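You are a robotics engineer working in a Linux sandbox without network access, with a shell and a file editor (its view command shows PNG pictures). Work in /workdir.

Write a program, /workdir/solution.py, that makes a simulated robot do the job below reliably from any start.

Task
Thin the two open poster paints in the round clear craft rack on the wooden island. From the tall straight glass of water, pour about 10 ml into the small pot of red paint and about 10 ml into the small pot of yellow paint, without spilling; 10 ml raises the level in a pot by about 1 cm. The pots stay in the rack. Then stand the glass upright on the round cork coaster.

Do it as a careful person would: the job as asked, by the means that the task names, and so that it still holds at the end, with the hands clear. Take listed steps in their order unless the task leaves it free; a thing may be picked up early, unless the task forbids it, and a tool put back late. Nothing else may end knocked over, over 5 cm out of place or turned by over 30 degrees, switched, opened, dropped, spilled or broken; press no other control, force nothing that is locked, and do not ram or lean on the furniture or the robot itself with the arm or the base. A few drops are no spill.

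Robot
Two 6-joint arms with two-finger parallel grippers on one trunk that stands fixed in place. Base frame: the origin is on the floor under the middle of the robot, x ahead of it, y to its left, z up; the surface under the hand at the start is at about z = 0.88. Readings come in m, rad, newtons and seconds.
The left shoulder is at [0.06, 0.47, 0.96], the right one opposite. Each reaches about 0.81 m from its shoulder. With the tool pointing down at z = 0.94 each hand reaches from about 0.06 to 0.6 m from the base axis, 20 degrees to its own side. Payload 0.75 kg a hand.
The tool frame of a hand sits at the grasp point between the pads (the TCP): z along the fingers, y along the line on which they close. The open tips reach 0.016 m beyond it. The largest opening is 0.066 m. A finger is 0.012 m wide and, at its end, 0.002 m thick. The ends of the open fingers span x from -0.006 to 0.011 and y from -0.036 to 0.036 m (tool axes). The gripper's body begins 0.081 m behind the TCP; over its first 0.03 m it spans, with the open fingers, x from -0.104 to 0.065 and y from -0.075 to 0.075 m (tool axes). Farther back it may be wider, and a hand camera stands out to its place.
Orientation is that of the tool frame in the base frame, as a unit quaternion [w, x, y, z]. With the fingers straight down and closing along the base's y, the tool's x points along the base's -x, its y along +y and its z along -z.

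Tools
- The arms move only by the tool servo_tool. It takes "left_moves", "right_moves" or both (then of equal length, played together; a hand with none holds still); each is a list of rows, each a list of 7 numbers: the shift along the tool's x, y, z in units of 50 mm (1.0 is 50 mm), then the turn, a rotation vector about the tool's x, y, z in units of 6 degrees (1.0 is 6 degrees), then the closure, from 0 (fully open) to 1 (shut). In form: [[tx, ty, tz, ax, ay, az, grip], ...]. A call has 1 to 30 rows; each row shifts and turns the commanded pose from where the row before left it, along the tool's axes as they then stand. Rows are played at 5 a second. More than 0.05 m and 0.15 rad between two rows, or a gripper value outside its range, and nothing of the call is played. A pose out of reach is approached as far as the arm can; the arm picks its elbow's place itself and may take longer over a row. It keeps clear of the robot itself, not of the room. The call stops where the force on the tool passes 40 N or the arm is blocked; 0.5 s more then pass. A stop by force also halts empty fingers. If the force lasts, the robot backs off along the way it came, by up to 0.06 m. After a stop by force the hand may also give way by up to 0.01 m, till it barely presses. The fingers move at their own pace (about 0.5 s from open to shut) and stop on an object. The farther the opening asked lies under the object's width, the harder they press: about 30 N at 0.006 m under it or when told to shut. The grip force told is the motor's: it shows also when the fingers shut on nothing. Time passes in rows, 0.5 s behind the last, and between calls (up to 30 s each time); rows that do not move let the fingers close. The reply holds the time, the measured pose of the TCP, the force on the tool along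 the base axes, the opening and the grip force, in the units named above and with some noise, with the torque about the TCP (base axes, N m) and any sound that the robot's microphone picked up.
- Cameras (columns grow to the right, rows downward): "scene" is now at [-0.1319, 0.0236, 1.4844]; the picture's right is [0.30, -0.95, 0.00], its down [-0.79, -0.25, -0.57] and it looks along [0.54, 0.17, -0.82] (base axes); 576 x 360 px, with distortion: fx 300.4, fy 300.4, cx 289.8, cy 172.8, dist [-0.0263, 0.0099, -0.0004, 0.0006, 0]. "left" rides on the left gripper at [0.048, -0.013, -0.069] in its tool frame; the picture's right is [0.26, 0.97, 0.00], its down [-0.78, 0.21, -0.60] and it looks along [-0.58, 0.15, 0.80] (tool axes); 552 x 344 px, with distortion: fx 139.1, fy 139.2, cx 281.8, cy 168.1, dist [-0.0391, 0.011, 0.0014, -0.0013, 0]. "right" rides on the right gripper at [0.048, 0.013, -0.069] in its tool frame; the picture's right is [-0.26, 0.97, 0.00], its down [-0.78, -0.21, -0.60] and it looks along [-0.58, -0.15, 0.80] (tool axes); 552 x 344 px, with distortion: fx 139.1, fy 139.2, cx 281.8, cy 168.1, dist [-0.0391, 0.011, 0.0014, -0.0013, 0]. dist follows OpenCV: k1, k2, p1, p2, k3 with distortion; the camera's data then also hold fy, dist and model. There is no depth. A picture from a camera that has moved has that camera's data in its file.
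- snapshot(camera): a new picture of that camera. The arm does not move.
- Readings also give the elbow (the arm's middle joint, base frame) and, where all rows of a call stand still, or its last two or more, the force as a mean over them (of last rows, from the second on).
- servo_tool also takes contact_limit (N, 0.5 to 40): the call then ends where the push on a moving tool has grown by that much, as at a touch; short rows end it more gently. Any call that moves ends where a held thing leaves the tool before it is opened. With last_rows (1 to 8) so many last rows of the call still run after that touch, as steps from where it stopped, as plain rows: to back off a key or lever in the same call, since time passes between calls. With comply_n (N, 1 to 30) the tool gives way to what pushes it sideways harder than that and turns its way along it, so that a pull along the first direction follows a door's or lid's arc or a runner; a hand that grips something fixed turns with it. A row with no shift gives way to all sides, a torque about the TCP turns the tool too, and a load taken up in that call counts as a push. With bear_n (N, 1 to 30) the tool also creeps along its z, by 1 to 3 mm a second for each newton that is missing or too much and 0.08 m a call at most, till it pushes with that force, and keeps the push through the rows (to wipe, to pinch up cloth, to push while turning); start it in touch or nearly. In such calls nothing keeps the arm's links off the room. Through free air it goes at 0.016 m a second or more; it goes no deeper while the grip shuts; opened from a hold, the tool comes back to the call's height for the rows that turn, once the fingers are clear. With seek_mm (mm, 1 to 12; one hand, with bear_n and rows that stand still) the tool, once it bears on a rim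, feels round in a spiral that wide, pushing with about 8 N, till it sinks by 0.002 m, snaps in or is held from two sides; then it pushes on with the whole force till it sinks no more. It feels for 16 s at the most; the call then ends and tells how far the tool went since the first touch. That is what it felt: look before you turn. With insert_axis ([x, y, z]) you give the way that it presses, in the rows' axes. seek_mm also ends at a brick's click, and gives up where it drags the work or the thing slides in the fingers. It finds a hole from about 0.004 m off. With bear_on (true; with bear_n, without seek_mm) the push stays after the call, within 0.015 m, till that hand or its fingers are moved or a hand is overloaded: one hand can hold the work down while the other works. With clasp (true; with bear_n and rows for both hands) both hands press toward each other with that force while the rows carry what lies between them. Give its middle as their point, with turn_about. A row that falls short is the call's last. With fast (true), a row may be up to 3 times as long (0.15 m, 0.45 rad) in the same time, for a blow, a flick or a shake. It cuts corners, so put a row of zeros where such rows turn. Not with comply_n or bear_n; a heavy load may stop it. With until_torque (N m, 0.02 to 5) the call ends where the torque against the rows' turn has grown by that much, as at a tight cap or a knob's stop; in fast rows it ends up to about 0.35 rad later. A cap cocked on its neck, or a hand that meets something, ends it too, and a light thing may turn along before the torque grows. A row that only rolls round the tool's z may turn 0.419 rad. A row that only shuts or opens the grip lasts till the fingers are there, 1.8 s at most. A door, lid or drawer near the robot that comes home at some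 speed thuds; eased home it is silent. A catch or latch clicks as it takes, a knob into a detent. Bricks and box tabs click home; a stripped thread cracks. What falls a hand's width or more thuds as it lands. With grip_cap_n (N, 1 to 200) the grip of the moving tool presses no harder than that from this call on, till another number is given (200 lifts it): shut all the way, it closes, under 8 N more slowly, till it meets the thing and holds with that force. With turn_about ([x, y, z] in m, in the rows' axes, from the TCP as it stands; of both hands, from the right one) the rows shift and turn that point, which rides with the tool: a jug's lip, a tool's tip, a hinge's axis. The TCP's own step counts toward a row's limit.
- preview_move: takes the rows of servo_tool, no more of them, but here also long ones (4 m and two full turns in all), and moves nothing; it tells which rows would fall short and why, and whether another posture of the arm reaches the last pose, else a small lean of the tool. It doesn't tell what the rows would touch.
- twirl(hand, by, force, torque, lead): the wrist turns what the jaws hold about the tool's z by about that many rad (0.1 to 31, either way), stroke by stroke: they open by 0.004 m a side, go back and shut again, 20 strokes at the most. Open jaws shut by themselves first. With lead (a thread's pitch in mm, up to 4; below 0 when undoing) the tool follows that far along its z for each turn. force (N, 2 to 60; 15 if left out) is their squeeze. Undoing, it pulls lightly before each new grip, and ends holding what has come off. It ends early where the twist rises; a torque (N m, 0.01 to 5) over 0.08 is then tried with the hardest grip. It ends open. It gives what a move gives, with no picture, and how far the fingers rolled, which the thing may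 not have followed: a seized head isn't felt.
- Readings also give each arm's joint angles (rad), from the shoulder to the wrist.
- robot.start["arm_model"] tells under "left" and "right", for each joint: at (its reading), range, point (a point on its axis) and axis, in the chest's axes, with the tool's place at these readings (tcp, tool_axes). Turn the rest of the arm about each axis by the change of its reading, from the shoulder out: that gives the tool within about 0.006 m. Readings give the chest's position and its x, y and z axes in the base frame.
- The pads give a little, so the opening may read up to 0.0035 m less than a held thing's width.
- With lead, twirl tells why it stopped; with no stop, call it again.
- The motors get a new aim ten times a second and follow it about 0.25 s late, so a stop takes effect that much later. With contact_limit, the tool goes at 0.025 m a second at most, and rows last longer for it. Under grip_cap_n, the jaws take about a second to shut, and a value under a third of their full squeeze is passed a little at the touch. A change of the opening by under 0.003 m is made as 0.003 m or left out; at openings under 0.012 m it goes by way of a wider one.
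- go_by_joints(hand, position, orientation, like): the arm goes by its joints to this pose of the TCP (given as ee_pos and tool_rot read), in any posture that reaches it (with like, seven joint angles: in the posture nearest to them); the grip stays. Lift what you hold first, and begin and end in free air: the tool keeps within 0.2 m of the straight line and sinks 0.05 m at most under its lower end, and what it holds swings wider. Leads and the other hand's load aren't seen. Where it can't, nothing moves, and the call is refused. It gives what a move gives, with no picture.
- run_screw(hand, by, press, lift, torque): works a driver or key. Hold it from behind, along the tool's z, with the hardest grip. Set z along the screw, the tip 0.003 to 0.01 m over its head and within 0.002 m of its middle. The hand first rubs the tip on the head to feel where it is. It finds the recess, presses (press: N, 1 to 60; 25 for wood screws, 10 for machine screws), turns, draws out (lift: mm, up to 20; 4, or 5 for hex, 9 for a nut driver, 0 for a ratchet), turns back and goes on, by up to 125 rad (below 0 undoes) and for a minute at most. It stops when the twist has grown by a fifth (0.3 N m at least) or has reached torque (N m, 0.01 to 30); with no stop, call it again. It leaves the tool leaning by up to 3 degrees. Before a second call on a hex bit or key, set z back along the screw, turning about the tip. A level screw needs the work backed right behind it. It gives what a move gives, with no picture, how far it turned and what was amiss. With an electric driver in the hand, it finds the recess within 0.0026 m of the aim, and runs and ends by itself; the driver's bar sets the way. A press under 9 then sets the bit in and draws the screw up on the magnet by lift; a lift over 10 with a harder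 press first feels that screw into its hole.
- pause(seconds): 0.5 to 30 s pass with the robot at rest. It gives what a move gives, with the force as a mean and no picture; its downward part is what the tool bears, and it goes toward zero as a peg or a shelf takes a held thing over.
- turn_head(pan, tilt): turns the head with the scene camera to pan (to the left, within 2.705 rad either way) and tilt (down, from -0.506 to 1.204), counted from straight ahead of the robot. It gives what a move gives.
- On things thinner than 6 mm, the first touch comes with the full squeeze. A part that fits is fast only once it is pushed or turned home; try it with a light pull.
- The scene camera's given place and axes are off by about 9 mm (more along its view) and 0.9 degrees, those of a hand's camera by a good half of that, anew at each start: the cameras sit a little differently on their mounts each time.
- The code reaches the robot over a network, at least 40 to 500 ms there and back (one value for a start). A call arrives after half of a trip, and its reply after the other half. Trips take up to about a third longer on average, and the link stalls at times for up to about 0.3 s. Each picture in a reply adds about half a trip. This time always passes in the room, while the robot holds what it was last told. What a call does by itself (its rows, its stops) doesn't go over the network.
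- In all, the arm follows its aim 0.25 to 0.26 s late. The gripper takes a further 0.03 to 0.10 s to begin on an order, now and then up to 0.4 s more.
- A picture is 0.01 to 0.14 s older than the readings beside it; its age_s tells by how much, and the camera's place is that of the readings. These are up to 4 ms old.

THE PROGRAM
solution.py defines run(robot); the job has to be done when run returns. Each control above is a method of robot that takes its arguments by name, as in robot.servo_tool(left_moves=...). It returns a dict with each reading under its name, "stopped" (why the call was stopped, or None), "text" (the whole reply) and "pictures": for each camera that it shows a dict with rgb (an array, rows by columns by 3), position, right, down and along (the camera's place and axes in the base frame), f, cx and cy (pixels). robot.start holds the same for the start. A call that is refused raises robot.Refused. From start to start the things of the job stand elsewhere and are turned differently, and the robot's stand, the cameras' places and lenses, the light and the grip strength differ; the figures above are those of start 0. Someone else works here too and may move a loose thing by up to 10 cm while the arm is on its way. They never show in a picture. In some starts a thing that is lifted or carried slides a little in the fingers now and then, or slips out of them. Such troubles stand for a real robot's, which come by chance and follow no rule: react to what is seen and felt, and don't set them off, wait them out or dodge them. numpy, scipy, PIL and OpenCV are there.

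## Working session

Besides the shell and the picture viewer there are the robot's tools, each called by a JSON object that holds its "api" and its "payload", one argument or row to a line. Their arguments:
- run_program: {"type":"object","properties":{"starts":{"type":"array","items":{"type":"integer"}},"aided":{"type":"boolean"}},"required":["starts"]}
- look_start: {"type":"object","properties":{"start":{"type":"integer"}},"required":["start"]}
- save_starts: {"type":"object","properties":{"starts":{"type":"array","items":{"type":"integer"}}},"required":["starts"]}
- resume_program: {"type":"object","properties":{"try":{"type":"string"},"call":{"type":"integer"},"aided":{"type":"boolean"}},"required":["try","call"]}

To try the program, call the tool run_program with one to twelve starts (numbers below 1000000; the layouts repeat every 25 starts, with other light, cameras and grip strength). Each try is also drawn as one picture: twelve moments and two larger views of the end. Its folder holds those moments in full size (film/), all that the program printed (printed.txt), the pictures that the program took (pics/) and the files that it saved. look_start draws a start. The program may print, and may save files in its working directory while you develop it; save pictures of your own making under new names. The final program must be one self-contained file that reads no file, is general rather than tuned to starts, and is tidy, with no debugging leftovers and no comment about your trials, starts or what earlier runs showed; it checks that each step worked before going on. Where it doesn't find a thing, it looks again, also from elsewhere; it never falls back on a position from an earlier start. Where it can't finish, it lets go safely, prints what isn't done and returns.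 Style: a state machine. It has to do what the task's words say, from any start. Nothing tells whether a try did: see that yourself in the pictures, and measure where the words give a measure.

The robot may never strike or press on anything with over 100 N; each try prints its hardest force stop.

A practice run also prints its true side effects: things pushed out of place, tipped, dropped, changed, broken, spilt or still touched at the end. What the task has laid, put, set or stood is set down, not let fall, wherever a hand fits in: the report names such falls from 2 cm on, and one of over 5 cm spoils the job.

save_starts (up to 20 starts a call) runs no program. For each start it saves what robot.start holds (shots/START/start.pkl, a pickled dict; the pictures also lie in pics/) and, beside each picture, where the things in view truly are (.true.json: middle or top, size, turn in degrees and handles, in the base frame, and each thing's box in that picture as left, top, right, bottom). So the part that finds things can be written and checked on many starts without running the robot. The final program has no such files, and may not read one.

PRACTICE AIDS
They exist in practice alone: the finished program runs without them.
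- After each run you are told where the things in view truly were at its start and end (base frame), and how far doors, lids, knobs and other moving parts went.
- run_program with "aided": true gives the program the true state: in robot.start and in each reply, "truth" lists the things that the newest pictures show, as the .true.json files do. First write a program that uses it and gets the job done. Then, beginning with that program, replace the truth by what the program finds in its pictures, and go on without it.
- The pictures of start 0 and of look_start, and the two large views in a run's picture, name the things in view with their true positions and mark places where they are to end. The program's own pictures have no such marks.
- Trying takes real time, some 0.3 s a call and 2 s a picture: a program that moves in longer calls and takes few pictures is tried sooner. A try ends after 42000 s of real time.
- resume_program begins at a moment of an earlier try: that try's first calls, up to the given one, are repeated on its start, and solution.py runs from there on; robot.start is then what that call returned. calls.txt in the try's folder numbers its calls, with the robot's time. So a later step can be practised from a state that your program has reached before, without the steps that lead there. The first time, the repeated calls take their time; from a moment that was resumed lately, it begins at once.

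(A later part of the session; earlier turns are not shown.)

```bash
cd /workdir/dev; ls; wc -l src/*.py pour_wet.txt ../solution.py; cat src/60_job.py
```

```text
an14.py
an14b.py
b1.py
b2.py
b3.py
band.py
band2.py
build.py
coframes.pkl
contact.py
corks.pkl
cotest.py
crop.py
ctest.py
ctest2.py
ctest3.py
ctest4.py
cyc.py
dsim.py
e1.py
e10.py
e11.py
e12.py
e2.py
e3.py
e4.py
e5.py
e6.py
e7.py
e8.py
e9.py
edge.py
ev.py
explore.py
fing.py
fing2.py
force.py
force2.py
fov.py
fr14.pkl
fr14b.pkl
g2.py
gdbg.py
gfalse.py
gfit.py
gl1.py
gsheet.py
gtest.py
gtune.py
gv.py
gv2.py
gw.py
hook.py
hs.py
last.py
layouts.py
ld.py
lib.py
lib0.py
lib1.py
m0.png
m1.png
m2.png
mkres.py
mont.py
nframes.py
nopour.py
ov.py
pf.py
pf2.py
plantest.py
potfit.pkl
potfit.py
pots.py
potset.pkl
potset.py
pour_dry.txt
pour_wet.txt
pshow.py
ptest.py
ptest2.py
rackov.py
rackov2.py
rackov3.py
rel.py
rimfit.py
s.png
s1.png
s2.png
scan.py
scenetest.py
seqs.pkl
seqs.py
sheet.py
show.py
sights.pkl
sq.py
src
src_ctx7
src_ctx8
src_ctx9
stest.py
sub.py
sv.py
t1.py
t2.py
t3.py
t4.py
takes.pkl
takes.py
tk.py
top.py
tq.py
vis0.py
vis1.py
wetframes.pkl
wframes.py
why.py
why2.py
wshow.py
wtest.py
x_low.py
x_res.py
z.png
zoom.py
   105 src/10_base.py
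    70 src/20_kin.py
   192 src/30_vision.py
   279 src/32_close.py
   260 src/40_plan.py
    81 src/45_dose.py
   136 src/50_arm.py
   555 src/60_job.py
    34 pour_wet.txt
  1736 ../solution.py
  3448 total
# ---------------------------------------------------------------- the job

HEAD_POSES = ((-0.05, 0.85), (-0.4, 0.75), (0.3, 0.9), (-0.15, 0.6), (-0.2, 1.1))

# Least scores for a thing to count as seen, and as kept in sight where it is known to be.
GLASS_SEEN, GLASS_KEPT, OUTLINE_SEEN, OUTLINE_KEPT = 0.62, 0.42, 0.42, 0.3
COASTER_SEEN, CORK_CLEAR, CORK_SEEN, CORK_KEPT = 0.35, 0.52, 0.38, 0.28
POT_SEEN, POT_KEPT = 0.33, 0.2

MOST_AIMS, MOST_TROUBLES, MOST_STEPS = 3, 18, 200


class Job:
    """The state machine. Each state is a method that returns the next state, or None at the end.

    survey -> choose -> take -> choose -> aim -> read_level <-> pour, the same for the
    second pot, then choose -> set_on_coaster -> finish

    Where one arm does not reach both the glass and the next place, or the glass has slid in the
    fingers, stand_aside sets it on the table to be taken anew. Trouble in a state leads to recover.
    """

    def __init__(self, robot):
        self.robot = robot
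        self.arms = {hand: Arm(robot, hand) for hand in SIDE}
        self.mishaps = (Trouble, robot.Refused, ValueError, IndexError)
        self.world, self.bare, self.home, self.table_offset = None, [], None, None
        self.arm, self.hold, self.up = None, None, UP
        self.to_thin, self.pourers, self.doses = ["red", "yellow"], {}, {}
        self.way, self.mouth, self.pot_up = None, None, UP
        self.tried, self.setbacks = [], Counter()
        self.stale = self.doubtful = self.on_coaster = False
        self.troubles, self.relayed = 0, False

    def run(self):
        state, steps = self.survey, 0
        while state is not None:
            steps += 1
            if (steps > MOST_STEPS or self.troubles > MOST_TROUBLES) and state != self.finish:
                state = self.give_up
            note("STATE", state.__name__)
            try:
                state = state()
            except self.mishaps as trouble:
                print(f"{state.__name__}: {trouble}")
                note("TROUBLE", str(trouble), "" if isinstance(trouble, Trouble) else __import__("traceback").format_exc())
                self.troubles += 1
                state = self.recover

    # ------------------------------------------------------------ states

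    def survey(self):
        """With the arms out of the way, finds the rack, the glass and the coaster with the head's camera."""
        for arm in self.arms.values():
            if self.hold is not None and arm is self.arm:
                self.hold_aside()
            else:
                self.park(arm)
        world, former = None, self.world
        for pan, tilt in HEAD_POSES:
            self.robot.turn_head(pan=pan, tilt=tilt)
            view = View(self.robot.snapshot(camera="scene")["pictures"]["scene"])
            rack = None if world else find_rack(view)
            if rack:
                world, self.bare = World(*rack), bare_spots(view)
            if world and world.glass is None and self.hold is None:
                foot, score = find_glass(view, world.pivot)
                note("glass", foot, score)
                known = former and former.glass is not None and norm(foot + former.offset - former.glass) < 0.06
                world.glass = foot if score > (GLASS_KEPT if known else GLASS_SEEN) else None
            if world and world.coaster is None:
                spot, score = find_coaster(view, world.pivot)
                note("coaster from head", spot, score)
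                world.coaster = spot if score > COASTER_SEEN else None
            found = world and (world.glass is not None or self.hold is not None)
            if found and world.coaster is not None:
                break
        if not found:
            self.troubles += 4
            raise Trouble("the rack or the standing glass was not found")
        if former:
            world.shift(former.offset)
            world.coaster = former.coaster if world.coaster is None else world.coaster
        self.world, self.stale = world, False
        return self.choose

    def choose(self):
        """Decides which arm does what next."""
        dose = self.doses.get(self.to_thin[0]) if self.to_thin else None
        if dose and dose.over():
            print(f"The {self.to_thin.pop(0)} paint has got about {dose.given():.1f} ml.")
            self.tried = []
        hand = self.pourer(self.to_thin[0]) if self.to_thin else "right"
        if self.hold is None:
            self.arm = self.arms[hand]
            if self.stance_score(hand, self.world.glass) < (0.0 if self.relayed else 0.014):
                self.arm = max(self.arms.values(), key=lambda arm: self.stance_score(arm.hand, self.world.glass))
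            return self.take
        if self.arm.hand != hand or not (fit_to_pour if self.to_thin else fit_to_carry)(self.hold):
            return self.stand_aside
        return self.aim if self.to_thin else self.set_on_coaster

    def take(self):
        """Takes the glass under its rim and lifts it."""
        arm, world = self.arm, self.world
        if arm.grip:
            arm.set_grip(0.0)
        rim, axis = self.sight_glass(self.taking_stance())
        stance = self.taking_stance()
        self.go(arm, stance.before)
        rim, axis = self.standing_glass(arm.look(), rim, axis, 0.04)
        for distance, looks in ((0.045, 1), (0.03, 4), (0.018, 1), (0.0, 1)):
            for _ in range(looks):
                axes = turn_onto(UP, axis) @ standing_pose(USUAL_HOLD, world.glass, stance.azimuth)[1]
                place = stand_off(rim - axes @ USUAL_HOLD.rim, stance.azimuth, distance)
                arm.settle(place, axes, tries=1 if distance else 2, pace=0.2)
                rim, axis = self.standing_glass(arm.look(), rim, axis, 0.025 if distance > 0.04 else 0.018)
                note("aside", (rim - GRIP_UNDER_RIM * axis - arm.place) @ arm.axes * 1e3)
                if abs((rim - GRIP_UNDER_RIM * axis - arm.place) @ arm.axes[:, 1]) < 0.0013:
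                    break
        if norm(rim - arm.place - arm.axes @ USUAL_HOLD.rim) > 0.01:
            raise Trouble("the glass is not between the fingers")
        world.shift((rim - GLASS_HEIGHT * UP - world.glass) * UP)
        self.home, self.table_offset, world.glass = world.glass - world.offset, world.offset, None
        self.hold, self.up = Hold((rim - arm.place) @ arm.axes, axis @ arm.axes), axis
        self.on_coaster, self.relayed, self.tried = False, False, []
        arm.set_grip(1.0)
        self.check_hold()
        self.up = arm.axes @ self.hold.axis
        for rise in (0.025, LIFT - 0.025):
            arm.glide(arm.place + rise * UP, arm.axes)
            self.check_hold()
        return self.choose

    def aim(self):
        """Brings the glass, tilted short of pouring, to the pot, correcting by the pot's picture on the way down."""
        arm, colour = self.arm, self.to_thin[0]
        way = self.pouring_way(colour)
        if way is None or len(self.tried) >= MOST_AIMS:
            print(f"aim: the {arm.hand} hand's grip does not serve for the {colour} pot")
            self.troubles += 2
            self.setbacks[arm.hand, colour] += 1
            del self.pourers[colour]
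            return self.stand_aside
        self.tried.append(way)
        self.go(arm, way.hover)
        mouth, up = self.sight_pot(colour), UP
        if not fit_to_pour(self.hold):
            return self.choose
        self.world.shift(mouth - self.world.pots[colour])
        way = self.pouring_way(colour, near=way)
        for above in (0.06, 0.025, 0.008, 0.0, 0.0, 0.0, 0.0):
            hold = self.hold
            place, axes = pouring_pose(hold, mouth, way.azimuth, way.spin, way.height, up)
            arm.settle(raised(arm.hand, hold, place, axes, above), tilted(hold, axes, READY_TILT, up), 1 if above else 2)
            view = self.check_hold()
            if slid(hold, self.hold):
                raise Trouble("the glass slid in the fingers")
            if arm.borne:
                note("borne", way.height)
                way = way._replace(height=way.height + 0.008)
            mouth, axis, seen = fit_pot(self.past_glass(view), colour, mouth, up, 0.015 if above > 0.05 else 0.008)
            note("pot", colour, mouth * 1e3, axis[:2] / DEG, seen)
            if seen < (POT_KEPT if colour in self.doses else POT_SEEN):
                raise Trouble(f"the {colour} pot was lost from sight")
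            up = unit(up + 0.4 * (axis - up))
            self.way, self.mouth, self.pot_up = way, mouth, up
            miss = self.lip_miss(mouth)
            note("miss", miss * 1e3)
            if above == 0 and norm(miss[:2]) < 0.002 and -0.002 < miss[2] < 0.004 and not arm.borne:
                break
        if norm(miss[:2]) > 0.004 or not -0.003 < miss[2] < 0.007 or arm.borne:
            raise Trouble(f"the lip could not be brought over the {colour} pot")
        if colour in self.doses:
            self.doses[colour].unsettle(1.5 * DEG)
        arm.relax()
        arm.roll(np.array([0.4, 0.8, 1.0]) * roll_for(self.hold, arm.aimed_axes(), REST_TILT, up))
        return self.read_level

POUR_STATE

    def stand_aside(self):
        """Stands the glass on the table, for the arm that is needed next to take it."""
        taker = self.pourer(self.to_thin[0]) if self.to_thin else "right"
        self.set_on_table(taker)
        self.relayed = True
        return self.choose if taker == self.arm.hand else self.survey

    def set_on_coaster(self):
        """Stands the glass on the middle of the coaster."""
        arm, world = self.arm, self.world
        if world.coaster is None:
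            self.stale = True
            raise Trouble("the coaster was not found")
        former = self.back_to_table()
        stance = self.setting_stance(world.coaster)
        self.go(arm, stance.above, former)
        expected, world.coaster = world.coaster, self.sight_coaster()
        if norm(world.coaster - expected) > 0.04:
            return self.set_on_coaster
        arm.settle(*self.upright_pose(world.coaster + 0.05 * UP, stance.azimuth), tries=1)
        self.follow_coaster(0.03)
        for last in (False, False, True):
            foot = self.lower(world.coaster, stance)
            world.coaster = at_height(world.coaster, foot[2])
            self.follow_coaster(0.025)
            note("touch", (world.coaster - foot) * 1e3)
            if last or norm(world.coaster - foot) < 0.008:
                break
            arm.glide(arm.place + 0.03 * UP, arm.axes)
        spot, score = find_coaster_below(self.let_go(stance), world.glass, 0.06)
        note("placed", (spot - world.glass) * 1e3, score)
        if score < CORK_SEEN or norm(spot - world.glass) > 0.016:
            raise Trouble("the glass does not stand on the coaster's middle")
        self.on_coaster = True
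        return self.finish

    def recover(self):
        """Backs away from whatever went wrong and starts again from a fresh look."""
        self.back_away()
        if self.hold is None:
            return self.survey
        self.check_hold()
        return self.survey if self.stale else self.choose

    def give_up(self):
        """Stands the glass on the table, if it is still held."""
        for _ in range(3):
            try:
                self.back_away()
                if self.hold is not None:
                    self.set_on_table(self.arm.hand)
                break
            except self.mishaps as trouble:
                print(f"give_up: {trouble}")
        return self.finish

    def finish(self):
        """Takes the hands away and tells what is not done."""
        for arm in self.arms.values():
            try:
                if self.hold is None or arm is not self.arm:
                    self.park(arm)
            except self.mishaps as trouble:
                print(f"finish: {trouble}")
        undone = [f"the {colour} paint has not got its 10 ml" for colour in ("red", "yellow")
                  if colour not in self.doses or not self.doses[colour].enough()]
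        undone += [] if self.on_coaster else ["the glass is not on the coaster"]
        print("Not done: " + "; ".join(undone) if undone else "Both paints are thinned and the glass is on the coaster.")

    # ------------------------------------------------------------ choices

    def pourer(self, colour):
        """The hand that pours into a pot: the right one, which also reaches the coaster, unless the left does far better."""
        if colour not in self.pourers:
            scores = {hand: max((way.score for way in plan_pours(self.world, hand, USUAL_HOLD, colour)), default=-1)
                      for hand in SIDE}
            note("pourer", colour, scores)
            if max(scores.values()) == -1:
                self.stale = True
                raise Trouble(f"neither arm reaches the {colour} pot")
            left_holds = self.hold is not None and self.arm.hand == "left"
            scores["right"] += 0.003 if left_holds else 0.004
            self.pourers[colour] = max(SIDE, key=lambda hand: scores[hand] - 0.003 * self.setbacks[hand, colour])
        return self.pourers[colour]

    def stance_score(self, hand, foot, hold=USUAL_HOLD):
        return max((way.score for way in plan_stances(self.world, hand, hold, foot)), default=-1)

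    def taking_stance(self):
        """The stance for taking the glass that leaves the wrist wound the right way for the pours to come."""
        arm = self.arm
        pours = [plan_pours(self.world, arm.hand, USUAL_HOLD, colour) for colour in self.to_thin
                 if self.pourer(colour) == arm.hand]

        def worth(stance):
            total = stance.score - 0.001 * effort(arm.q, stance.before)
< truncated lines 415-416 >
...02 * effort(stance.above, way.hover) for way in ways[:40]
                              if same_winding(stance.above, way.hover)), default=-0.03)
            return total

        stances = plan_stances(self.world, arm.hand, USUAL_HOLD, self.world.glass)
        if not stances:
            raise Trouble("the glass cannot be reached")
        note("stance", max(stances, key=worth))
        return max(stances, key=worth)

    def bare_place(self, taker):
        """A place on the table where the glass can be set down and then be taken by the hand `taker`."""
        arm, world = self.arm, self.world
        spots = np.vstack([self.home, self.bare]) + world.offset
        clear = (spots[:, 0] < world.pivot[0] + 0.03) & (spots[:, 1] < world.pivot[1])
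        clear &= norm((spots - world.pivot)[:, :2]) > RACK_RADIUS + 0.065
        if world.coaster is not None:
            clear &= norm((spots - world.coaster)[:, :2]) > COASTER_RADIUS + 0.06
        clear[0] = True
        spots = spots[clear]
        farther = spots + 0.03 * unit(across(spots - shoulder(taker), UP)) * (taker != arm.hand)
        scores = [min(self.stance_score(arm.hand, spot, self.hold), self.stance_score(taker, spot),
                      max(self.stance_score(taker, far), 0.01)) - 0.01 * norm(spot - spots[0])
                  for spot, far in zip(spots, farther)]
        note("relay", spots[np.argmax(scores)], max(scores), len(spots))
        if max(scores) < 0:
            self.stale = True
            raise Trouble("no bare place on the table can be reached")
        return spots[np.argmax(scores)]

    def setting_stance(self, foot):
        arm = self.arm
        stances = [way for way in plan_stances(self.world, arm.hand, self.hold, foot) if same_winding(arm.q, way.above)]
        if not stances:
            raise Trouble("the place for the glass cannot be reached")
        return max(stances, key=lambda way: way.score - 0.002 * effort(arm.q, way.above))

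    def pouring_way(self, colour, near=None):
        """The best way to pour with the present grip, or None. It shuns the ways that have failed, or stays near a given one."""
        arm = self.arm
        ways = [way for way in plan_pours(self.world, arm.hand, self.hold, colour) if same_winding(arm.q, way.hover)
                and (near is None or way.flip == near.flip and np.abs(way.hover - near.hover).max() < 0.5)]

        def worth(way):
            failures = sum(abs(way.azimuth - old.azimuth) < 10 * DEG and way.spin == old.spin
                           for old in self.tried if old is not near)
            return way.score - 0.001 * effort(arm.q, way.hover) - 0.002 * failures

        note("way", *([(w.azimuth / DEG, w.spin / DEG, w.height, w.flip, w.score * 1e3) for w in [max(ways, key=worth, default=near)] if w] or [(0, 0, 0)])[0])
        return max(ways, key=worth, default=near)

    # ------------------------------------------------------------ looking

    def sight_glass(self, stance):
        """Finds the glass anew from above with the hand's camera, and returns its rim and axis."""
        arm, world = self.arm, self.world
        looks = [inverse(arm.hand, world.glass + 0.26 * UP - back * heading(stance.azimuth),
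                         side_grip_axes(stance.azimuth, pitch * DEG), stance.flip)
                 for back, pitch in ((0.13, 40), (0.11, 30), (0.09, 20), (0.07, 12))]
        looks = [q for q, spare in looks if spare > SPARE_REACH and same_winding(q, stance.before) and q[2] < 2.6
                 and ((q > JOINT_LOW + 0.1) & (q < JOINT_HIGH - 0.1)).all() and world.clearance(arm.hand, q) > 0.035]
        for look in looks[:2] or [stance.above]:
            self.go(arm, look)
            view = arm.look()
            rim, axis, score = fit_standing_glass(view, world.glass + GLASS_HEIGHT * UP, UP, 0.06)
            note("sight", (rim - GLASS_HEIGHT * UP - world.glass) * 1e3, axis[:2] / DEG, score, water_shows(view, rim, axis))
            if score > OUTLINE_SEEN and water_shows(view, rim, axis):
                off = (rim - world.glass) * [1, 1, 0]
                self.doubtful = norm(off) > 0.028 and not self.doubtful
                if self.doubtful:
                    raise Trouble("the glass may have been moved")
                world.shift(off)
                return rim, axis
        raise Trouble("the hand's camera does not show the glass")

    def standing_glass(self, view, rim, axis, reach):
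        """Rim and axis of the standing glass, measured anew."""
        rim, new_axis, score = fit_standing_glass(view, rim, axis, reach)
        note("rim", rim * 1e3, new_axis[:2] / DEG, score, water_shows(view, rim, new_axis))
        if (score < (OUTLINE_KEPT if water_shows(view, rim, new_axis) else OUTLINE_SEEN)
                or angle_between(new_axis, UP) > 14 * DEG):
            raise Trouble("the glass does not stand where it was seen")
        self.world.glass = at_height(rim, self.world.glass[2])
        return rim, unit(axis + new_axis)

    def check_hold(self):
        """Makes sure that the glass is in the fingers and measures how it sits there. Returns the picture."""
        arm = self.arm
        for sunk in (0.0, 0.03, 0.0):
            if not 0.05 < arm.gap < 0.064:
                self.hold, self.world.glass = None, at_height(arm.place, TABLE + self.world.offset[2])
                raise Trouble("the glass is not in the fingers")
            view = arm.look()
            rim, axis, score = fit_held_glass(arm.in_tool(view), self.hold.rim - sunk * self.hold.axis, self.hold.axis)
            note("hold", rim * 1e3, axis / DEG, score)
            seen, known = Hold(rim, axis), self.hold
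            if score > (OUTLINE_SEEN if slid(known, seen) else OUTLINE_KEPT):
                self.hold = seen if slid(known, seen) else Hold((rim + known.rim) / 2, unit(axis + known.axis))
                return view
        raise Trouble("the held glass was not made out")

    def past_glass(self, view):
        arm = self.arm
        return view.behind(glass_mask(view, arm.place + arm.axes @ self.hold.rim, arm.axes @ self.hold.axis))

    def look_round(self, *shifts):
        """Pictures past the held glass: from here, then from where the hand has room, so far ahead, to the left and up."""
        arm = self.arm
        start, axes, ahead = arm.place, arm.axes, unit(across(arm.axes[:, 2], UP))
        yield self.past_glass(self.check_hold())
        for shift in np.array(shifts) @ [ahead, np.cross(UP, ahead), UP]:
            place = drawn_in(arm.hand, start + shift, axes)
            if self.world.clearance(arm.hand, arm.solve(place, axes), self.hold) > 0.01:
                arm.settle(place, axes, tries=1)
                yield self.past_glass(self.check_hold())

    def sight_pot(self, colour):
        """The pot's mouth as the hand's camera finds it from high above."""
        expected = self.world.pots[colour]
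        for view in self.look_round((-0.035, 0, 0.02), (0, 0.03, 0.01), (0, -0.03, 0.01)):
            for guess in (expected, at_height(find_pot(view, colour, expected, 0.08)[0], expected[2])):
                mouth, _, seen = fit_pot(view, colour, guess, UP, 0.045)
                note("sight pot", (mouth - expected) * 1e3, seen)
                if seen > (POT_KEPT if colour in self.doses else POT_SEEN) and norm(mouth - expected) < 0.07:
                    return mouth
        self.stale = True
        raise Trouble(f"the hand's camera does not show the {colour} pot")

    def sight_coaster(self):
        """The coaster's middle as the hand's camera finds it from above, where the glass may hide most of it."""
        sights = []
        for view in self.look_round((0.045, 0, 0), (0.02, -0.04, 0), (0.02, 0.04, 0)):
            sights.append(find_coaster_below(view, self.world.coaster, 0.13))
            note("coaster", sights[-1][0] * 1e3, sights[-1][1])
            if sights[-1][1] > CORK_CLEAR:
                break
        spot, score = max(sights, key=lambda sight: sight[1])
        if score < CORK_SEEN:
            self.stale = True
            raise Trouble("the hand's camera does not show the coaster")
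        return spot

    def follow_coaster(self, reach):
        """Makes sure that the coaster is still under the glass, and corrects its place if it shows clearly."""
        spot, score = find_coaster_below(self.past_glass(self.check_hold()), self.world.coaster, reach)
        note("coaster", spot * 1e3, score)
        if score < CORK_KEPT:
            self.stale = True
            raise Trouble("the coaster is not under the glass")
        if score > CORK_CLEAR:
            self.world.coaster = spot

    def lip_miss(self, mouth):
        """How far the lip would be from its planned place if the glass were now rolled to the tilt for pouring."""
        up = self.pot_up
        axes = tilted(self.hold, self.arm.axes, POUR_TILT, up)
        axis = axes @ self.hold.axis
        lip = self.arm.place + axes @ self.hold.rim - GLASS_RADIUS * unit(across(up, axis))
        return lip - (mouth + self.way.height * up - LIP_BACK * unit(across(axis, up)))

    # ------------------------------------------------------------ moving

    def go(self, arm, goal, *other_worlds):
        hold = self.hold if arm is self.arm else None
        route = plan_route((self.world, *other_worlds), arm.hand, hold, arm.q, goal)
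        note("route", arm.hand, arm.q, route)
        if route is None:
            raise Trouble(f"the {arm.hand} arm has no clear way")
        arm.travel(route, 1.0 if hold is None else 0.7)

    def park(self, arm):
        if arm.place[2] < TABLE + 0.24:
            arm.glide(drawn_in(arm.hand, at_height(arm.place, TABLE + 0.25), arm.axes), arm.axes, 0.7)
        if np.abs(arm.q - PARKED).max() > 0.15:
            if self.world is None:
                arm.travel([PARKED])
            else:
                self.go(arm, PARKED)

    def hold_aside(self):
        """Holds the glass up at the arm's own side, out of the head's view of the table."""
        arm = self.arm
        aside = [inverse(arm.hand, *standing_pose(self.hold, shoulder(arm.hand) + [0.36, 0, 0.1], azimuth), flip)[0]
                 for azimuth, flip in grid((-0.6, 0.6), (1, -1))]
        self.go(arm, min(aside, key=lambda q: effort(arm.q, q) + 10 * (not same_winding(arm.q, q))))

    def back_away(self):
        """Takes the held glass up, or draws the open fingers back from the standing one."""
        arm = self.arm
        if self.hold is not None:
            self.rise()
        elif arm is not None and arm.place[2] < TABLE + 0.19:
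            arm.set_grip(0.0)
            arm.glide(arm.place - STAND_OFF * arm.axes[:, 2], arm.axes)

    def rise(self):
        """Rolls the held glass back from a pouring tilt and takes it up, clear of the rack."""
        arm, hold = self.arm, self.hold
        if tilt_of(hold, arm.axes, self.pot_up) > READY_TILT + 2 * DEG:
            arm.roll(np.array([0.3, 0.6, 0.85, 1.0]) * roll_for(hold, arm.axes, READY_TILT, self.pot_up))
        place, axes = arm.place, arm.axes
        height = TABLE + 0.21 + self.world.offset[2] - place[2]
        if height > 0.03:
            arm.glide(place + 0.03 * UP, axes)
            easier = tilted(hold, axes, HOVER_TILT) if tilt_of(hold, axes) > HOVER_TILT else axes
            arm.glide(raised(arm.hand, hold, place, easier, height), easier, 0.5)

    def back_to_table(self):
        """Shifts the world back to how the arm found it at the glass, since its errors at a pot are others.

        Returns the world as it was, which still holds where the arm now is.
        """
        former = copy(self.world)
        self.world.shift(self.table_offset - self.world.offset)
        return former

    def set_on_table(self, taker):
        """Stands the glass on bare table, well in from its edge."""
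        former = self.back_to_table()
        foot = self.bare_place(taker)
        stance = self.setting_stance(foot)
        self.go(self.arm, stance.above, former)
        margin = table_margin(self.past_glass(self.check_hold()), foot)
        note("margin", margin * 1e3)
        if margin < GLASS_RADIUS + 0.007:
            self.table_offset = self.table_offset + [GLASS_RADIUS + 0.014 - margin, 0, 0]
            raise Trouble("the place for the glass is too near the table's edge")
        self.lower(foot, stance)
        self.let_go(stance)

    def upright_pose(self, foot, azimuth):
        """Tool pose for the glass upright on a spot, by the vertical that was measured when it was taken."""
        axes = turn_onto(UP, self.up) @ standing_pose(self.hold, foot, azimuth)[1]
        return foot + GLASS_HEIGHT * self.up - axes @ self.hold.rim, axes

    def lower(self, foot, stance):
        """Lowers the glass on to a spot until it is borne, and returns where its foot then is."""
        arm = self.arm
        self.check_hold()
        arm.settle(*self.upright_pose(foot + 0.03 * UP, stance.azimuth), tries=2)
        place, axes = self.upright_pose(foot, stance.azimuth)
        arm.glide(place + 0.018 * UP, axes, 0.15)
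        stalled, drift = 0, arm.drift
        while stalled < (1 if arm.borne else 3):
            height, (aim_place, aim_axes) = arm.place[2], forward(arm.hand, arm.aim)[:2]
            arm.play(np.array([arm.solve(aim_place - s * UP, aim_axes) for s in (0.002, 0.004, 0.006)]))
            note("lower", (arm.place - place) * 1e3, arm.borne)
            stalled = stalled + 1 if height - arm.place[2] < 0.002 else 0
            if arm.place[2] < place[2] - 0.04 or aim_place[2] < place[2] - 0.08:
                raise Trouble("the glass did not come to stand")
        arm.drift = drift
        arm.relax()
        return arm.place + arm.axes @ (self.hold.rim - GLASS_HEIGHT * self.hold.axis)

    def let_go(self, stance):
        """Lets go of the standing glass and backs away. Returns a picture of what lies round it.

        A glass that was set down a little aslant leans on one finger, so the hand gives way to it as it leaves.
        """
        arm, hold = self.arm, self.hold
        rim, axis = arm.place + arm.axes @ hold.rim, arm.axes @ hold.axis
        arm.set_grip(0.0)
        self.hold, self.world.glass = None, rim - GLASS_HEIGHT * UP
        for back in (0.0, 0.003, 0.007, 0.01, STAND_OFF - 0.02):
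            rim, axis, _ = fit_standing_glass(arm.look(), rim, axis, 0.008, 3.5 * DEG)
            aside = across(rim - arm.place, axis) @ arm.axes[:, 1] - across(hold.rim, hold.axis)[1]
            note("lean", aside * 1e3, (rim - GLASS_HEIGHT * UP - self.world.glass) * 1e3, axis[:2] / DEG, _)
            place = arm.place + 1.5 * np.clip(aside, -0.0025, 0.0025) * arm.axes[:, 1]
            arm.glide(stand_off(place, stance.azimuth, back), arm.axes, 0.2)
        view = arm.look()
        rim, axis = self.standing_glass(view, rim, axis, 0.015)
        self.world.glass = rim - GLASS_HEIGHT * axis
        return view.behind(glass_mask(view, rim, axis))


def run(robot):
    Job(robot).run()
```

```bash
cd /workdir/dev; cat src/10_base.py src/20_kin.py src/50_arm.py; cat pour_wet.txt; cat build.py hook.py
```

```text
"""Thins the red and the yellow poster paint from the glass of water, then stands the glass on its coaster.

The glass is held just under its rim with the hand's camera above it. That camera then sees
the rim, the pot's mouth and the level in the pot in one picture, and the pour is steered by it.
Lengths are in metres and angles in radians unless a name or a comment says otherwise.
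"""
from collections import Counter, namedtuple
from copy import copy

import cv2
import numpy as np
from scipy.ndimage import map_coordinates
from scipy.optimize import least_squares
from scipy.spatial.transform import Rotation

DEG = np.pi / 180
UP = np.array([0.0, 0.0, 1.0])

# Sizes of the things of the job.
TABLE = 0.88
GLASS_RADIUS, GLASS_HEIGHT, RIM_RADIUS = 0.031, 0.15, 0.030
WATER_RADIUS, WATER_UNDER_RIM = 0.028, (0.086, 0.122)
COASTER_RADIUS, COASTER_TOP = 0.05, TABLE + 0.006
POT_RADIUS, POT_SHOULDER, POT_NECK, POT_MOUTH, POT_BORE = 0.0205, 0.0043, 0.0138, 0.0153, 0.018
POT_TOP = TABLE + 0.064
LID_TOP, LOOSE_LID_TOP, TALL_THINGS_TOP = TABLE + 0.077, TABLE + 0.014, TABLE + 0.32
TRUNK_FRONT, TRUNK_TOP = 0.15, TABLE + 0.015

# The rack, in its own axes with the origin on its pivot: a low front with the pots, a tall back.
RACK_RADIUS, RACK_FRONT_TOP, RACK_DIVIDER = 0.138, TABLE + 0.06, -0.038
RACK_WALL_TOP, RACK_CONTENTS_TOP = TABLE + 0.125, TABLE + 0.2
RACK_YELLOW = np.array([-0.077, -0.080, 0.0])
RACK_LIDS = np.array([[-0.101, -0.037, 0.0], [-0.108, 0.010, 0.0], [-0.060, -0.020, 0.0]])


class Trouble(Exception):
    """A step did not work."""


# ---------------------------------------------------------------- geometry

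def norm(v):
    return np.linalg.norm(v, axis=-1)


def unit(v):
    v = np.asarray(v, float)
    return v / np.maximum(norm(v), 1e-12)[..., None]


def across(v, axis):
    """The part of v at right angles to a unit axis."""
    return v - (v * axis).sum(-1, keepdims=True) * axis


def angle_between(a, b):
    return np.arccos(np.clip((a * b).sum(-1), -1, 1))


def turn(vector):
    return Rotation.from_rotvec(vector).as_matrix()


def turn_vector(matrix):
    return Rotation.from_matrix(matrix).as_rotvec()


def turn_onto(a, b):
    """The smallest turn that takes unit vector a to unit vector b."""
    return turn(unit(np.cross(a, b)) * angle_between(a, b))


def about(axis, angle):
    """Turns about a coordinate axis (0, 1 or 2), for any array of angles."""
    angle = np.asarray(angle, float)
    i, j = (axis + 1) % 3, (axis + 2) % 3
    m = np.zeros(angle.shape + (3, 3))
    m[..., axis, axis] = 1
    m[..., i, i] = m[..., j, j] = np.cos(angle)
    m[..., j, i] = np.sin(angle)
    m[..., i, j] = -np.sin(angle)
    return m


def heading(angle):
    return about(2, angle)[..., 0]


def at_height(point, z):
    return np.array([point[0], point[1], z])


def grid(*axes):
    """All combinations of the values on the axes, one a row."""
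    return np.stack(np.meshgrid(*axes, indexing="ij"), -1).reshape(-1, len(axes))


def circle(centre, axis, radius, count):
    """Points on a circle, and the tangents there."""
    e1 = unit(np.cross(axis, [0.1, 1.0, 0.2]))
    e2 = np.cross(axis, e1)
    t = np.linspace(0, 2 * np.pi, count, endpoint=False)[:, None]
    return centre + radius * (np.cos(t) * e1 + np.sin(t) * e2), np.cos(t) * e2 - np.sin(t) * e1


# ---------------------------------------------------------------- kinematics

SIDE = {"right": 1.0, "left": -1.0}
JOINT_LOW = np.array([-3.05, -1.81, 0.035, -3.05, -1.83, -3.05])
JOINT_HIGH = np.array([3.05, 1.22, 3.10, 3.05, 2.19, 3.05])
UPPER_ARM, ELBOW_BEND, FOREARM, HAND = 0.3058, 0.1958, 0.3, 0.1997
SPARE_REACH = 0.038  # A straighter elbow makes the joints' friction read as a large force.
MOST_OUTREACH = 0.685
PARKED = np.array([0.0, -0.2, 1.15, 0.0, 1.9, 0.0])


def shoulder(hand):
    return np.array([0.06, -0.47 * SIDE[hand], 0.96])


def forward(hand, q):
    """Place and axes of the tool, and places of the wrist and the elbow, for joint angles q."""
    side = SIDE[hand]
    q1, q2, q3, q4, q5, q6 = np.moveaxis(np.asarray(q, float), -1, 0)
    base = about(2, side * q1)
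    elbow = shoulder(hand) + UPPER_ARM * (base @ about(1, q2 + ELBOW_BEND))[..., 2]
    forearm = base @ about(1, q2 + q3)
    wrist = elbow + FOREARM * forearm[..., 2]
    axes = forearm @ about(2, side * q4) @ about(1, q5) @ about(2, side * q6)
    return wrist + HAND * axes[..., 2], axes, wrist, elbow


def inverse(hand, place, axes, flip):
    """Joint angles for a tool pose with the wrist bent to the side `flip`, and the reach left over."""
    side = SIDE[hand]
    v = place - HAND * axes[..., 2] - shoulder(hand)
    reach = norm(v)
    bend = np.arccos(np.clip((reach ** 2 - UPPER_ARM ** 2 - FOREARM ** 2) / (2 * UPPER_ARM * FOREARM), -1, 1))
    swing = np.arctan2(v[..., 1], v[..., 0])
    lead = np.arctan2(FOREARM * np.sin(bend), UPPER_ARM + FOREARM * np.cos(bend))
    q2 = np.arctan2(norm(v[..., :2]), v[..., 2]) - lead - ELBOW_BEND
    q3 = bend + ELBOW_BEND
    m = np.swapaxes(about(2, swing) @ about(1, q2 + q3), -1, -2) @ axes
    q4 = np.arctan2(flip * m[..., 1, 2], flip * m[..., 0, 2])
    q5 = flip * np.arccos(np.clip(m[..., 2, 2], -1, 1))
    q6 = np.arctan2(flip * m[..., 2, 1], -flip * m[..., 2, 0])
    return np.stack([side * swing, q2, q3, side * q4, q5, side * q6], -1), UPPER_ARM + FOREARM - reach


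def outreach(q):
    """How far out from the shoulder the elbow and the tool are, which is what loads the shoulder."""
    q2, q3, q4, q5 = np.moveaxis(q, -1, 0)[1:5]
    elbow = UPPER_ARM * np.sin(q2 + ELBOW_BEND)
    hand = np.sin(q2 + q3) * np.cos(q5) + np.cos(q2 + q3) * np.sin(q5) * np.cos(q4)
    return elbow, elbow + FOREARM * np.sin(q2 + q3) + HAND * hand


def handy(q, spare):
    """Whether a posture leaves room for corrections: off the joint stops, the wrist bent, the elbow not straight."""
    inside = ((q > JOINT_LOW + 0.15) & (q < JOINT_HIGH - 0.15)).all(-1)
    return inside & (np.abs(q[..., 4]) > 0.28) & (spare > SPARE_REACH) & (outreach(q)[1] < MOST_OUTREACH)


def drawn_in(hand, place, axes):
    """A tool place, moved level towards the shoulder as far as it takes to keep the elbow bent."""
    v = place - HAND * axes[..., 2] - shoulder(hand)
    allowed = np.sqrt(np.maximum((UPPER_ARM + FOREARM - SPARE_REACH - 0.001) ** 2 - v[..., 2] ** 2, 0))
    return place - unit(across(v, UP)) * np.maximum(norm(v[..., :2]) - allowed, 0)[..., None]


def side_grip_axes(azimuth, pitch):
    """Tool axes with the fingers towards an azimuth, pitched down, and the camera above them."""
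    return about(2, azimuth) @ about(1, np.pi / 2 + pitch) @ about(2, np.pi)


# ---------------------------------------------------------------- moving an arm

TOUCH_FORCE = 6.5  # Newtons upward: more than the joints' friction alone makes of the reading.


class Arm:
    """One arm with its camera.

    The joints are soft and stick: each stays anywhere in a band round its aim and is dragged
    along by the band's edge. Aims are set off by these bands, and the readings correct them.
    """

    def __init__(self, robot, hand):
        self.robot, self.hand = robot, hand
        self.grip, self.drift = 0.0, np.zeros(6)
        self.read(robot.start)
        self.aim = self.q
        seen = View(robot.start["pictures"][hand])
        self.mount = View(seen.picture, (seen.place - self.place) @ self.axes, seen.axes @ self.axes)
        self.fingers, self.calibrated = None, False

    def read(self, reply):
        self.time = reply["t"]
        self.q = np.delete(np.array(reply[self.hand + "_joint angles"], float), 2)
        self.place, self.axes = forward(self.hand, self.q)[:2]
        self.gap = reply[self.hand + "_finger_gap"]
        self.borne = reply[self.hand + "_ft_force"][2] > TOUCH_FORCE

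    def band(self, q):
        """Middle and half width of each joint's band. The shoulder's grow with its load."""
        elbow, tool = outreach(q)
        middle, half = np.zeros(q.shape) + self.drift, np.zeros(q.shape) + [0.0035, 0.007, 0.0065, 0.004, 0.004, 0.005]
        middle[..., 1] += 0.04 * elbow + (0.022 + 0.018 * self.grip) * tool - 0.009
        half[..., 1] += 0.017 * elbow + (0.014 + 0.005 * self.grip) * tool
        return middle, half

    def solve(self, place, axes):
        """The posture for a tool pose that is nearest to the present one."""
        postures = [inverse(self.hand, place, axes, flip)[0] for flip in (1, -1)]
        postures = [self.q + (q - self.q + np.pi) % (2 * np.pi) - np.pi for q in postures]
        return min(postures, key=lambda q: np.abs(q - self.q).sum())

    def play(self, aims):
        """Sends up to 30 aims as rows of the servo tool."""
        before = self.q
        places, axes = forward(self.hand, np.vstack([self.aim, aims]))[:2]
        shifts = np.einsum("nji,nj->ni", axes[:-1], np.diff(places, axis=0))
        turns = turn_vector(np.swapaxes(axes[:-1], 1, 2) @ axes[1:])
        rows = np.column_stack([shifts / 0.05, turns / (6 * DEG), np.full(len(aims), self.grip)])
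        reply = self.robot.servo_tool(**{self.hand + "_moves": rows.tolist()})
        self.read(reply)
        self.aim = self.solve(places[-1], axes[-1])
        note("play", self.hand, len(aims), self.q, (self.q - self.aim) * 1e3, self.gap, reply["stopped"])
        if reply["stopped"]:
            self.aim, self.drift = self.q, np.zeros(6)
            raise Trouble(f"the {self.hand} arm was stopped: {reply['stopped']}")
        middle, half = self.band(self.q)
        place, axes = forward(self.hand, self.aim + middle)[:2]
        if "out of reach" in reply["text"] or norm(self.place - place) > 0.06 or norm(turn_vector(self.axes.T @ axes)) > 0.2:
            self.aim = self.q - middle
            raise Trouble(f"the {self.hand} arm fell short of its aim")
        if not self.borne:
            off, moved = self.q - self.aim - middle, np.sign(self.q - before) * (np.abs(self.q - before) > 0.0025)
            self.drift = np.clip(self.drift + np.where(moved, off + moved * half, off - np.clip(off, -half, half)), -0.06, 0.06)

    def follow(self, posture_at, pace):
        """Moves along a path given as a function of 0..1, starting and ending gently. Pace 1 is a brisk move.

        Joints that are to move first take up their play.
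        """
        q = posture_at(np.linspace(0, 1, 21))
        if ((q[-1] < JOINT_LOW + 0.03) | (q[-1] > JOINT_HIGH - 0.03)).any():
            raise Trouble(f"the {self.hand} arm would run into a joint's stop")
        places, axes = forward(self.hand, q)[:2]
        need = max(norm(np.diff(places, axis=0)).max() / 0.03, np.abs(np.diff(q, axis=0)).max() / 0.13,
                   norm(turn_vector(np.swapaxes(axes[:-1], 1, 2) @ axes[1:])).max() / 0.11) * 20 * 1.5 / pace
        pieces = int(need // 27) + 1
        s = np.linspace(0, 1, max(3, int(np.ceil(need / pieces))) + 1)[1:]
        for piece in range(pieces):
            path = posture_at((piece + s * s * (3 - 2 * s)) / pieces)
            (middle, half), way = self.band(path), path[-1] - self.q
            aims = np.where(np.abs(way) > 0.002, path - middle + np.sign(way) * half,
                            path - self.q + self.aim - middle + self.band(self.q)[0])
            first = min(int(norm(np.diff(forward(self.hand, np.stack([self.aim, aims[0]]))[0], axis=0))[0] / 0.03), 3)
            self.play(np.vstack([np.linspace(self.aim, aims[0], first + 2)[1:-1], aims]))

    def travel(self, route, pace=1.0):
        """Goes through postures on straight lines in joint space."""
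        for goal in route:
            start = self.q
            self.follow(lambda s: start + np.outer(s, goal - start), pace)
            if np.abs(self.q - goal).max() > 0.4:
                raise Trouble(f"the {self.hand} wrist took another posture than planned")

    def glide(self, place, axes, pace=0.3):
        """Moves the tool to a pose on a straight line."""
        start, start_axes, rotation = self.place, self.axes, turn_vector(self.axes.T @ axes)
        self.follow(lambda shares: np.array([self.solve(start + s * (place - start), start_axes @ turn(s * rotation))
                                             for s in shares]), pace)

    def settle(self, place, axes, tries=3, pace=0.3):
        """Glides to a pose and corrects what the joints leave over."""
        for _ in range(tries):
            if norm(self.place - place) < 0.0015 and norm(turn_vector(self.axes.T @ axes)) < 0.015:
                break
            self.glide(place, axes, pace)

    def aimed_axes(self):
        """The tool's axes as they would be if the last joint stood at its aim."""
        return forward(self.hand, np.r_[self.q[:5], self.aim[5]])[1]

    def roll(self, angles):
        """Turns the last joint alone through angles, one for each row, counted from its aim."""
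        self.play(self.aim + np.outer(angles, [0, 0, 0, 0, 0, SIDE[self.hand]]))

    def relax(self):
        """Sets the aims to the middle of their bands, so that the joints do not creep."""
        self.play(np.r_[(self.q - self.band(self.q)[0])[:5], self.aim[5]][None])

    def set_grip(self, closure):
        self.grip = closure
        self.play(np.tile(self.aim, (4, 1)))

    def in_tool(self, view):
        return View(view.picture, self.mount.place, self.mount.axes)

    def look(self):
        """A new picture of the hand's camera. The first one, with open fingers, corrects the camera's mount."""
        picture = self.robot.snapshot(camera=self.hand)["pictures"][self.hand]
        if not self.calibrated:
            self.mount, self.calibrated = fit_mount(View(picture, self.mount.place, self.mount.axes)), True
            self.fingers = finger_mask(self.mount)
            note("mount", self.hand, self.mount.place * 1e3)
        return View(picture, self.place + self.axes @ self.mount.place, self.mount.axes @ self.axes.T, self.fingers)


    def read_level(self):
        """With the glass rolled back, reads how much water the pot has got and decides whether it needs more."""
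        colour, hold = self.to_thin[0], self.hold
        dose = self.doses.get(colour)
        view = self.past_glass(self.check_hold())
        if not slid(hold, self.hold):
            self.hold = hold
        elif dose:
            dose.unsettle(DEG)
        self.mouth, _, seen = fit_pot(view, colour, self.mouth, self.pot_up)
        note("gauge", self.mouth * 1e3, self.pot_up[:2] / DEG, seen)
        level = read_wall(view, self.mouth, self.pot_up)
        if seen < POT_KEPT or level is None or dose is None and (level.depth or 0) < 0.007:
            raise Trouble(f"the level in the {colour} pot does not show")
        dose = self.doses.setdefault(colour, Dose(level))
        dose.read(level)
        note("cycle", colour, dose.peak / DEG, (level.depth or 0) * 1e3, dose.amounts.std(), level.shade - dose.dry.shade, dose.given(), dose.onset.mean() / DEG, tilt_of(self.hold, self.arm.axes, self.pot_up) / DEG, self.lip_miss(self.mouth) * 1e3)
        if dose.over():
            self.rise()
            return self.choose
        return self.pour

    def pour(self):
        """Tips one portion into the pot, after bringing the lip back over it if the arm has sagged or the glass slid."""
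        arm, colour = self.arm, self.to_thin[0]
        dose, miss = self.doses[colour], self.lip_miss(self.mouth)
        if norm(miss) > 0.01 or not fit_to_pour(self.hold):
            raise Trouble(f"the lip is no longer over the {colour} pot")
        if norm(miss[:2]) > 0.003 or not -0.003 < miss[2] < 0.004:
            arm.settle(arm.place - miss, arm.axes, tries=2)
            arm.relax()
            dose.unsettle(0.3 * DEG)
        arm.roll(roll_for(self.hold, arm.aimed_axes(), dose.next_tilts(), self.pot_up))
        return self.read_level
import sys,glob,re
mode=sys.argv[1]
s=''.join(open(f).read() for f in sorted(glob.glob('/workdir/dev/src/*.py')))
s=s.replace('POUR_STATE\n',open('/workdir/dev/pour_dry.txt' if mode=='dry' else '/workdir/dev/pour_wet.txt').read())
if mode=='final': s=re.sub(r'^ *note\(.*\n','',s,flags=re.M)
else: s+=open('/workdir/dev/hook.py').read()
for f in sys.argv[2:]: s+=open(f).read()
open('/workdir/solution.py','w').write(s); compile(s,'solution.py','exec'); print(s.count('\n'),'lines')


# ---- dev hook
import pickle, time, traceback
np.set_printoptions(precision=3, suppress=True, linewidth=220)
_LOG = []; _T0 = time.time(); _now = [0]
def note(*a):
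    a = [round(float(x), 3) if isinstance(x, (float, np.floating)) else x for x in a]
    _LOG.append(("note", a))
    with open("say.txt", "a") as f: print("%6.1f %4.0f #%d" % (_now[0], time.time() - _T0, len(_LOG)), *a, file=f)
class _Proxy:
    def __init__(s, r): s._r = r; s.start = r.start; s.Refused = r.Refused; _LOG.append(("start", r.start))
    def __getattr__(s, n):
        def call(**k):
            rep = getattr(s._r, n)(**k); _now[0] = rep.get("t", _now[0]); _LOG.append((n, k, rep)); return rep
        return call
_look = Arm.look
def _look2(self):
    v = _look(self); _LOG.append(("view", self.hand, v.place, v.axes, self.q.copy())); return v
Arm.look = _look2
def run(robot):
    try: Job(_Proxy(robot)).run()
    except Exception:
        note(traceback.format_exc()); print(traceback.format_exc()[-400:])
    pickle.dump([e if e[0] != "note" else ("note", [x if not isinstance(x, tuple) else tuple(x) for x in e[1]]) for e in _LOG], open("log.pkl", "wb"))
```

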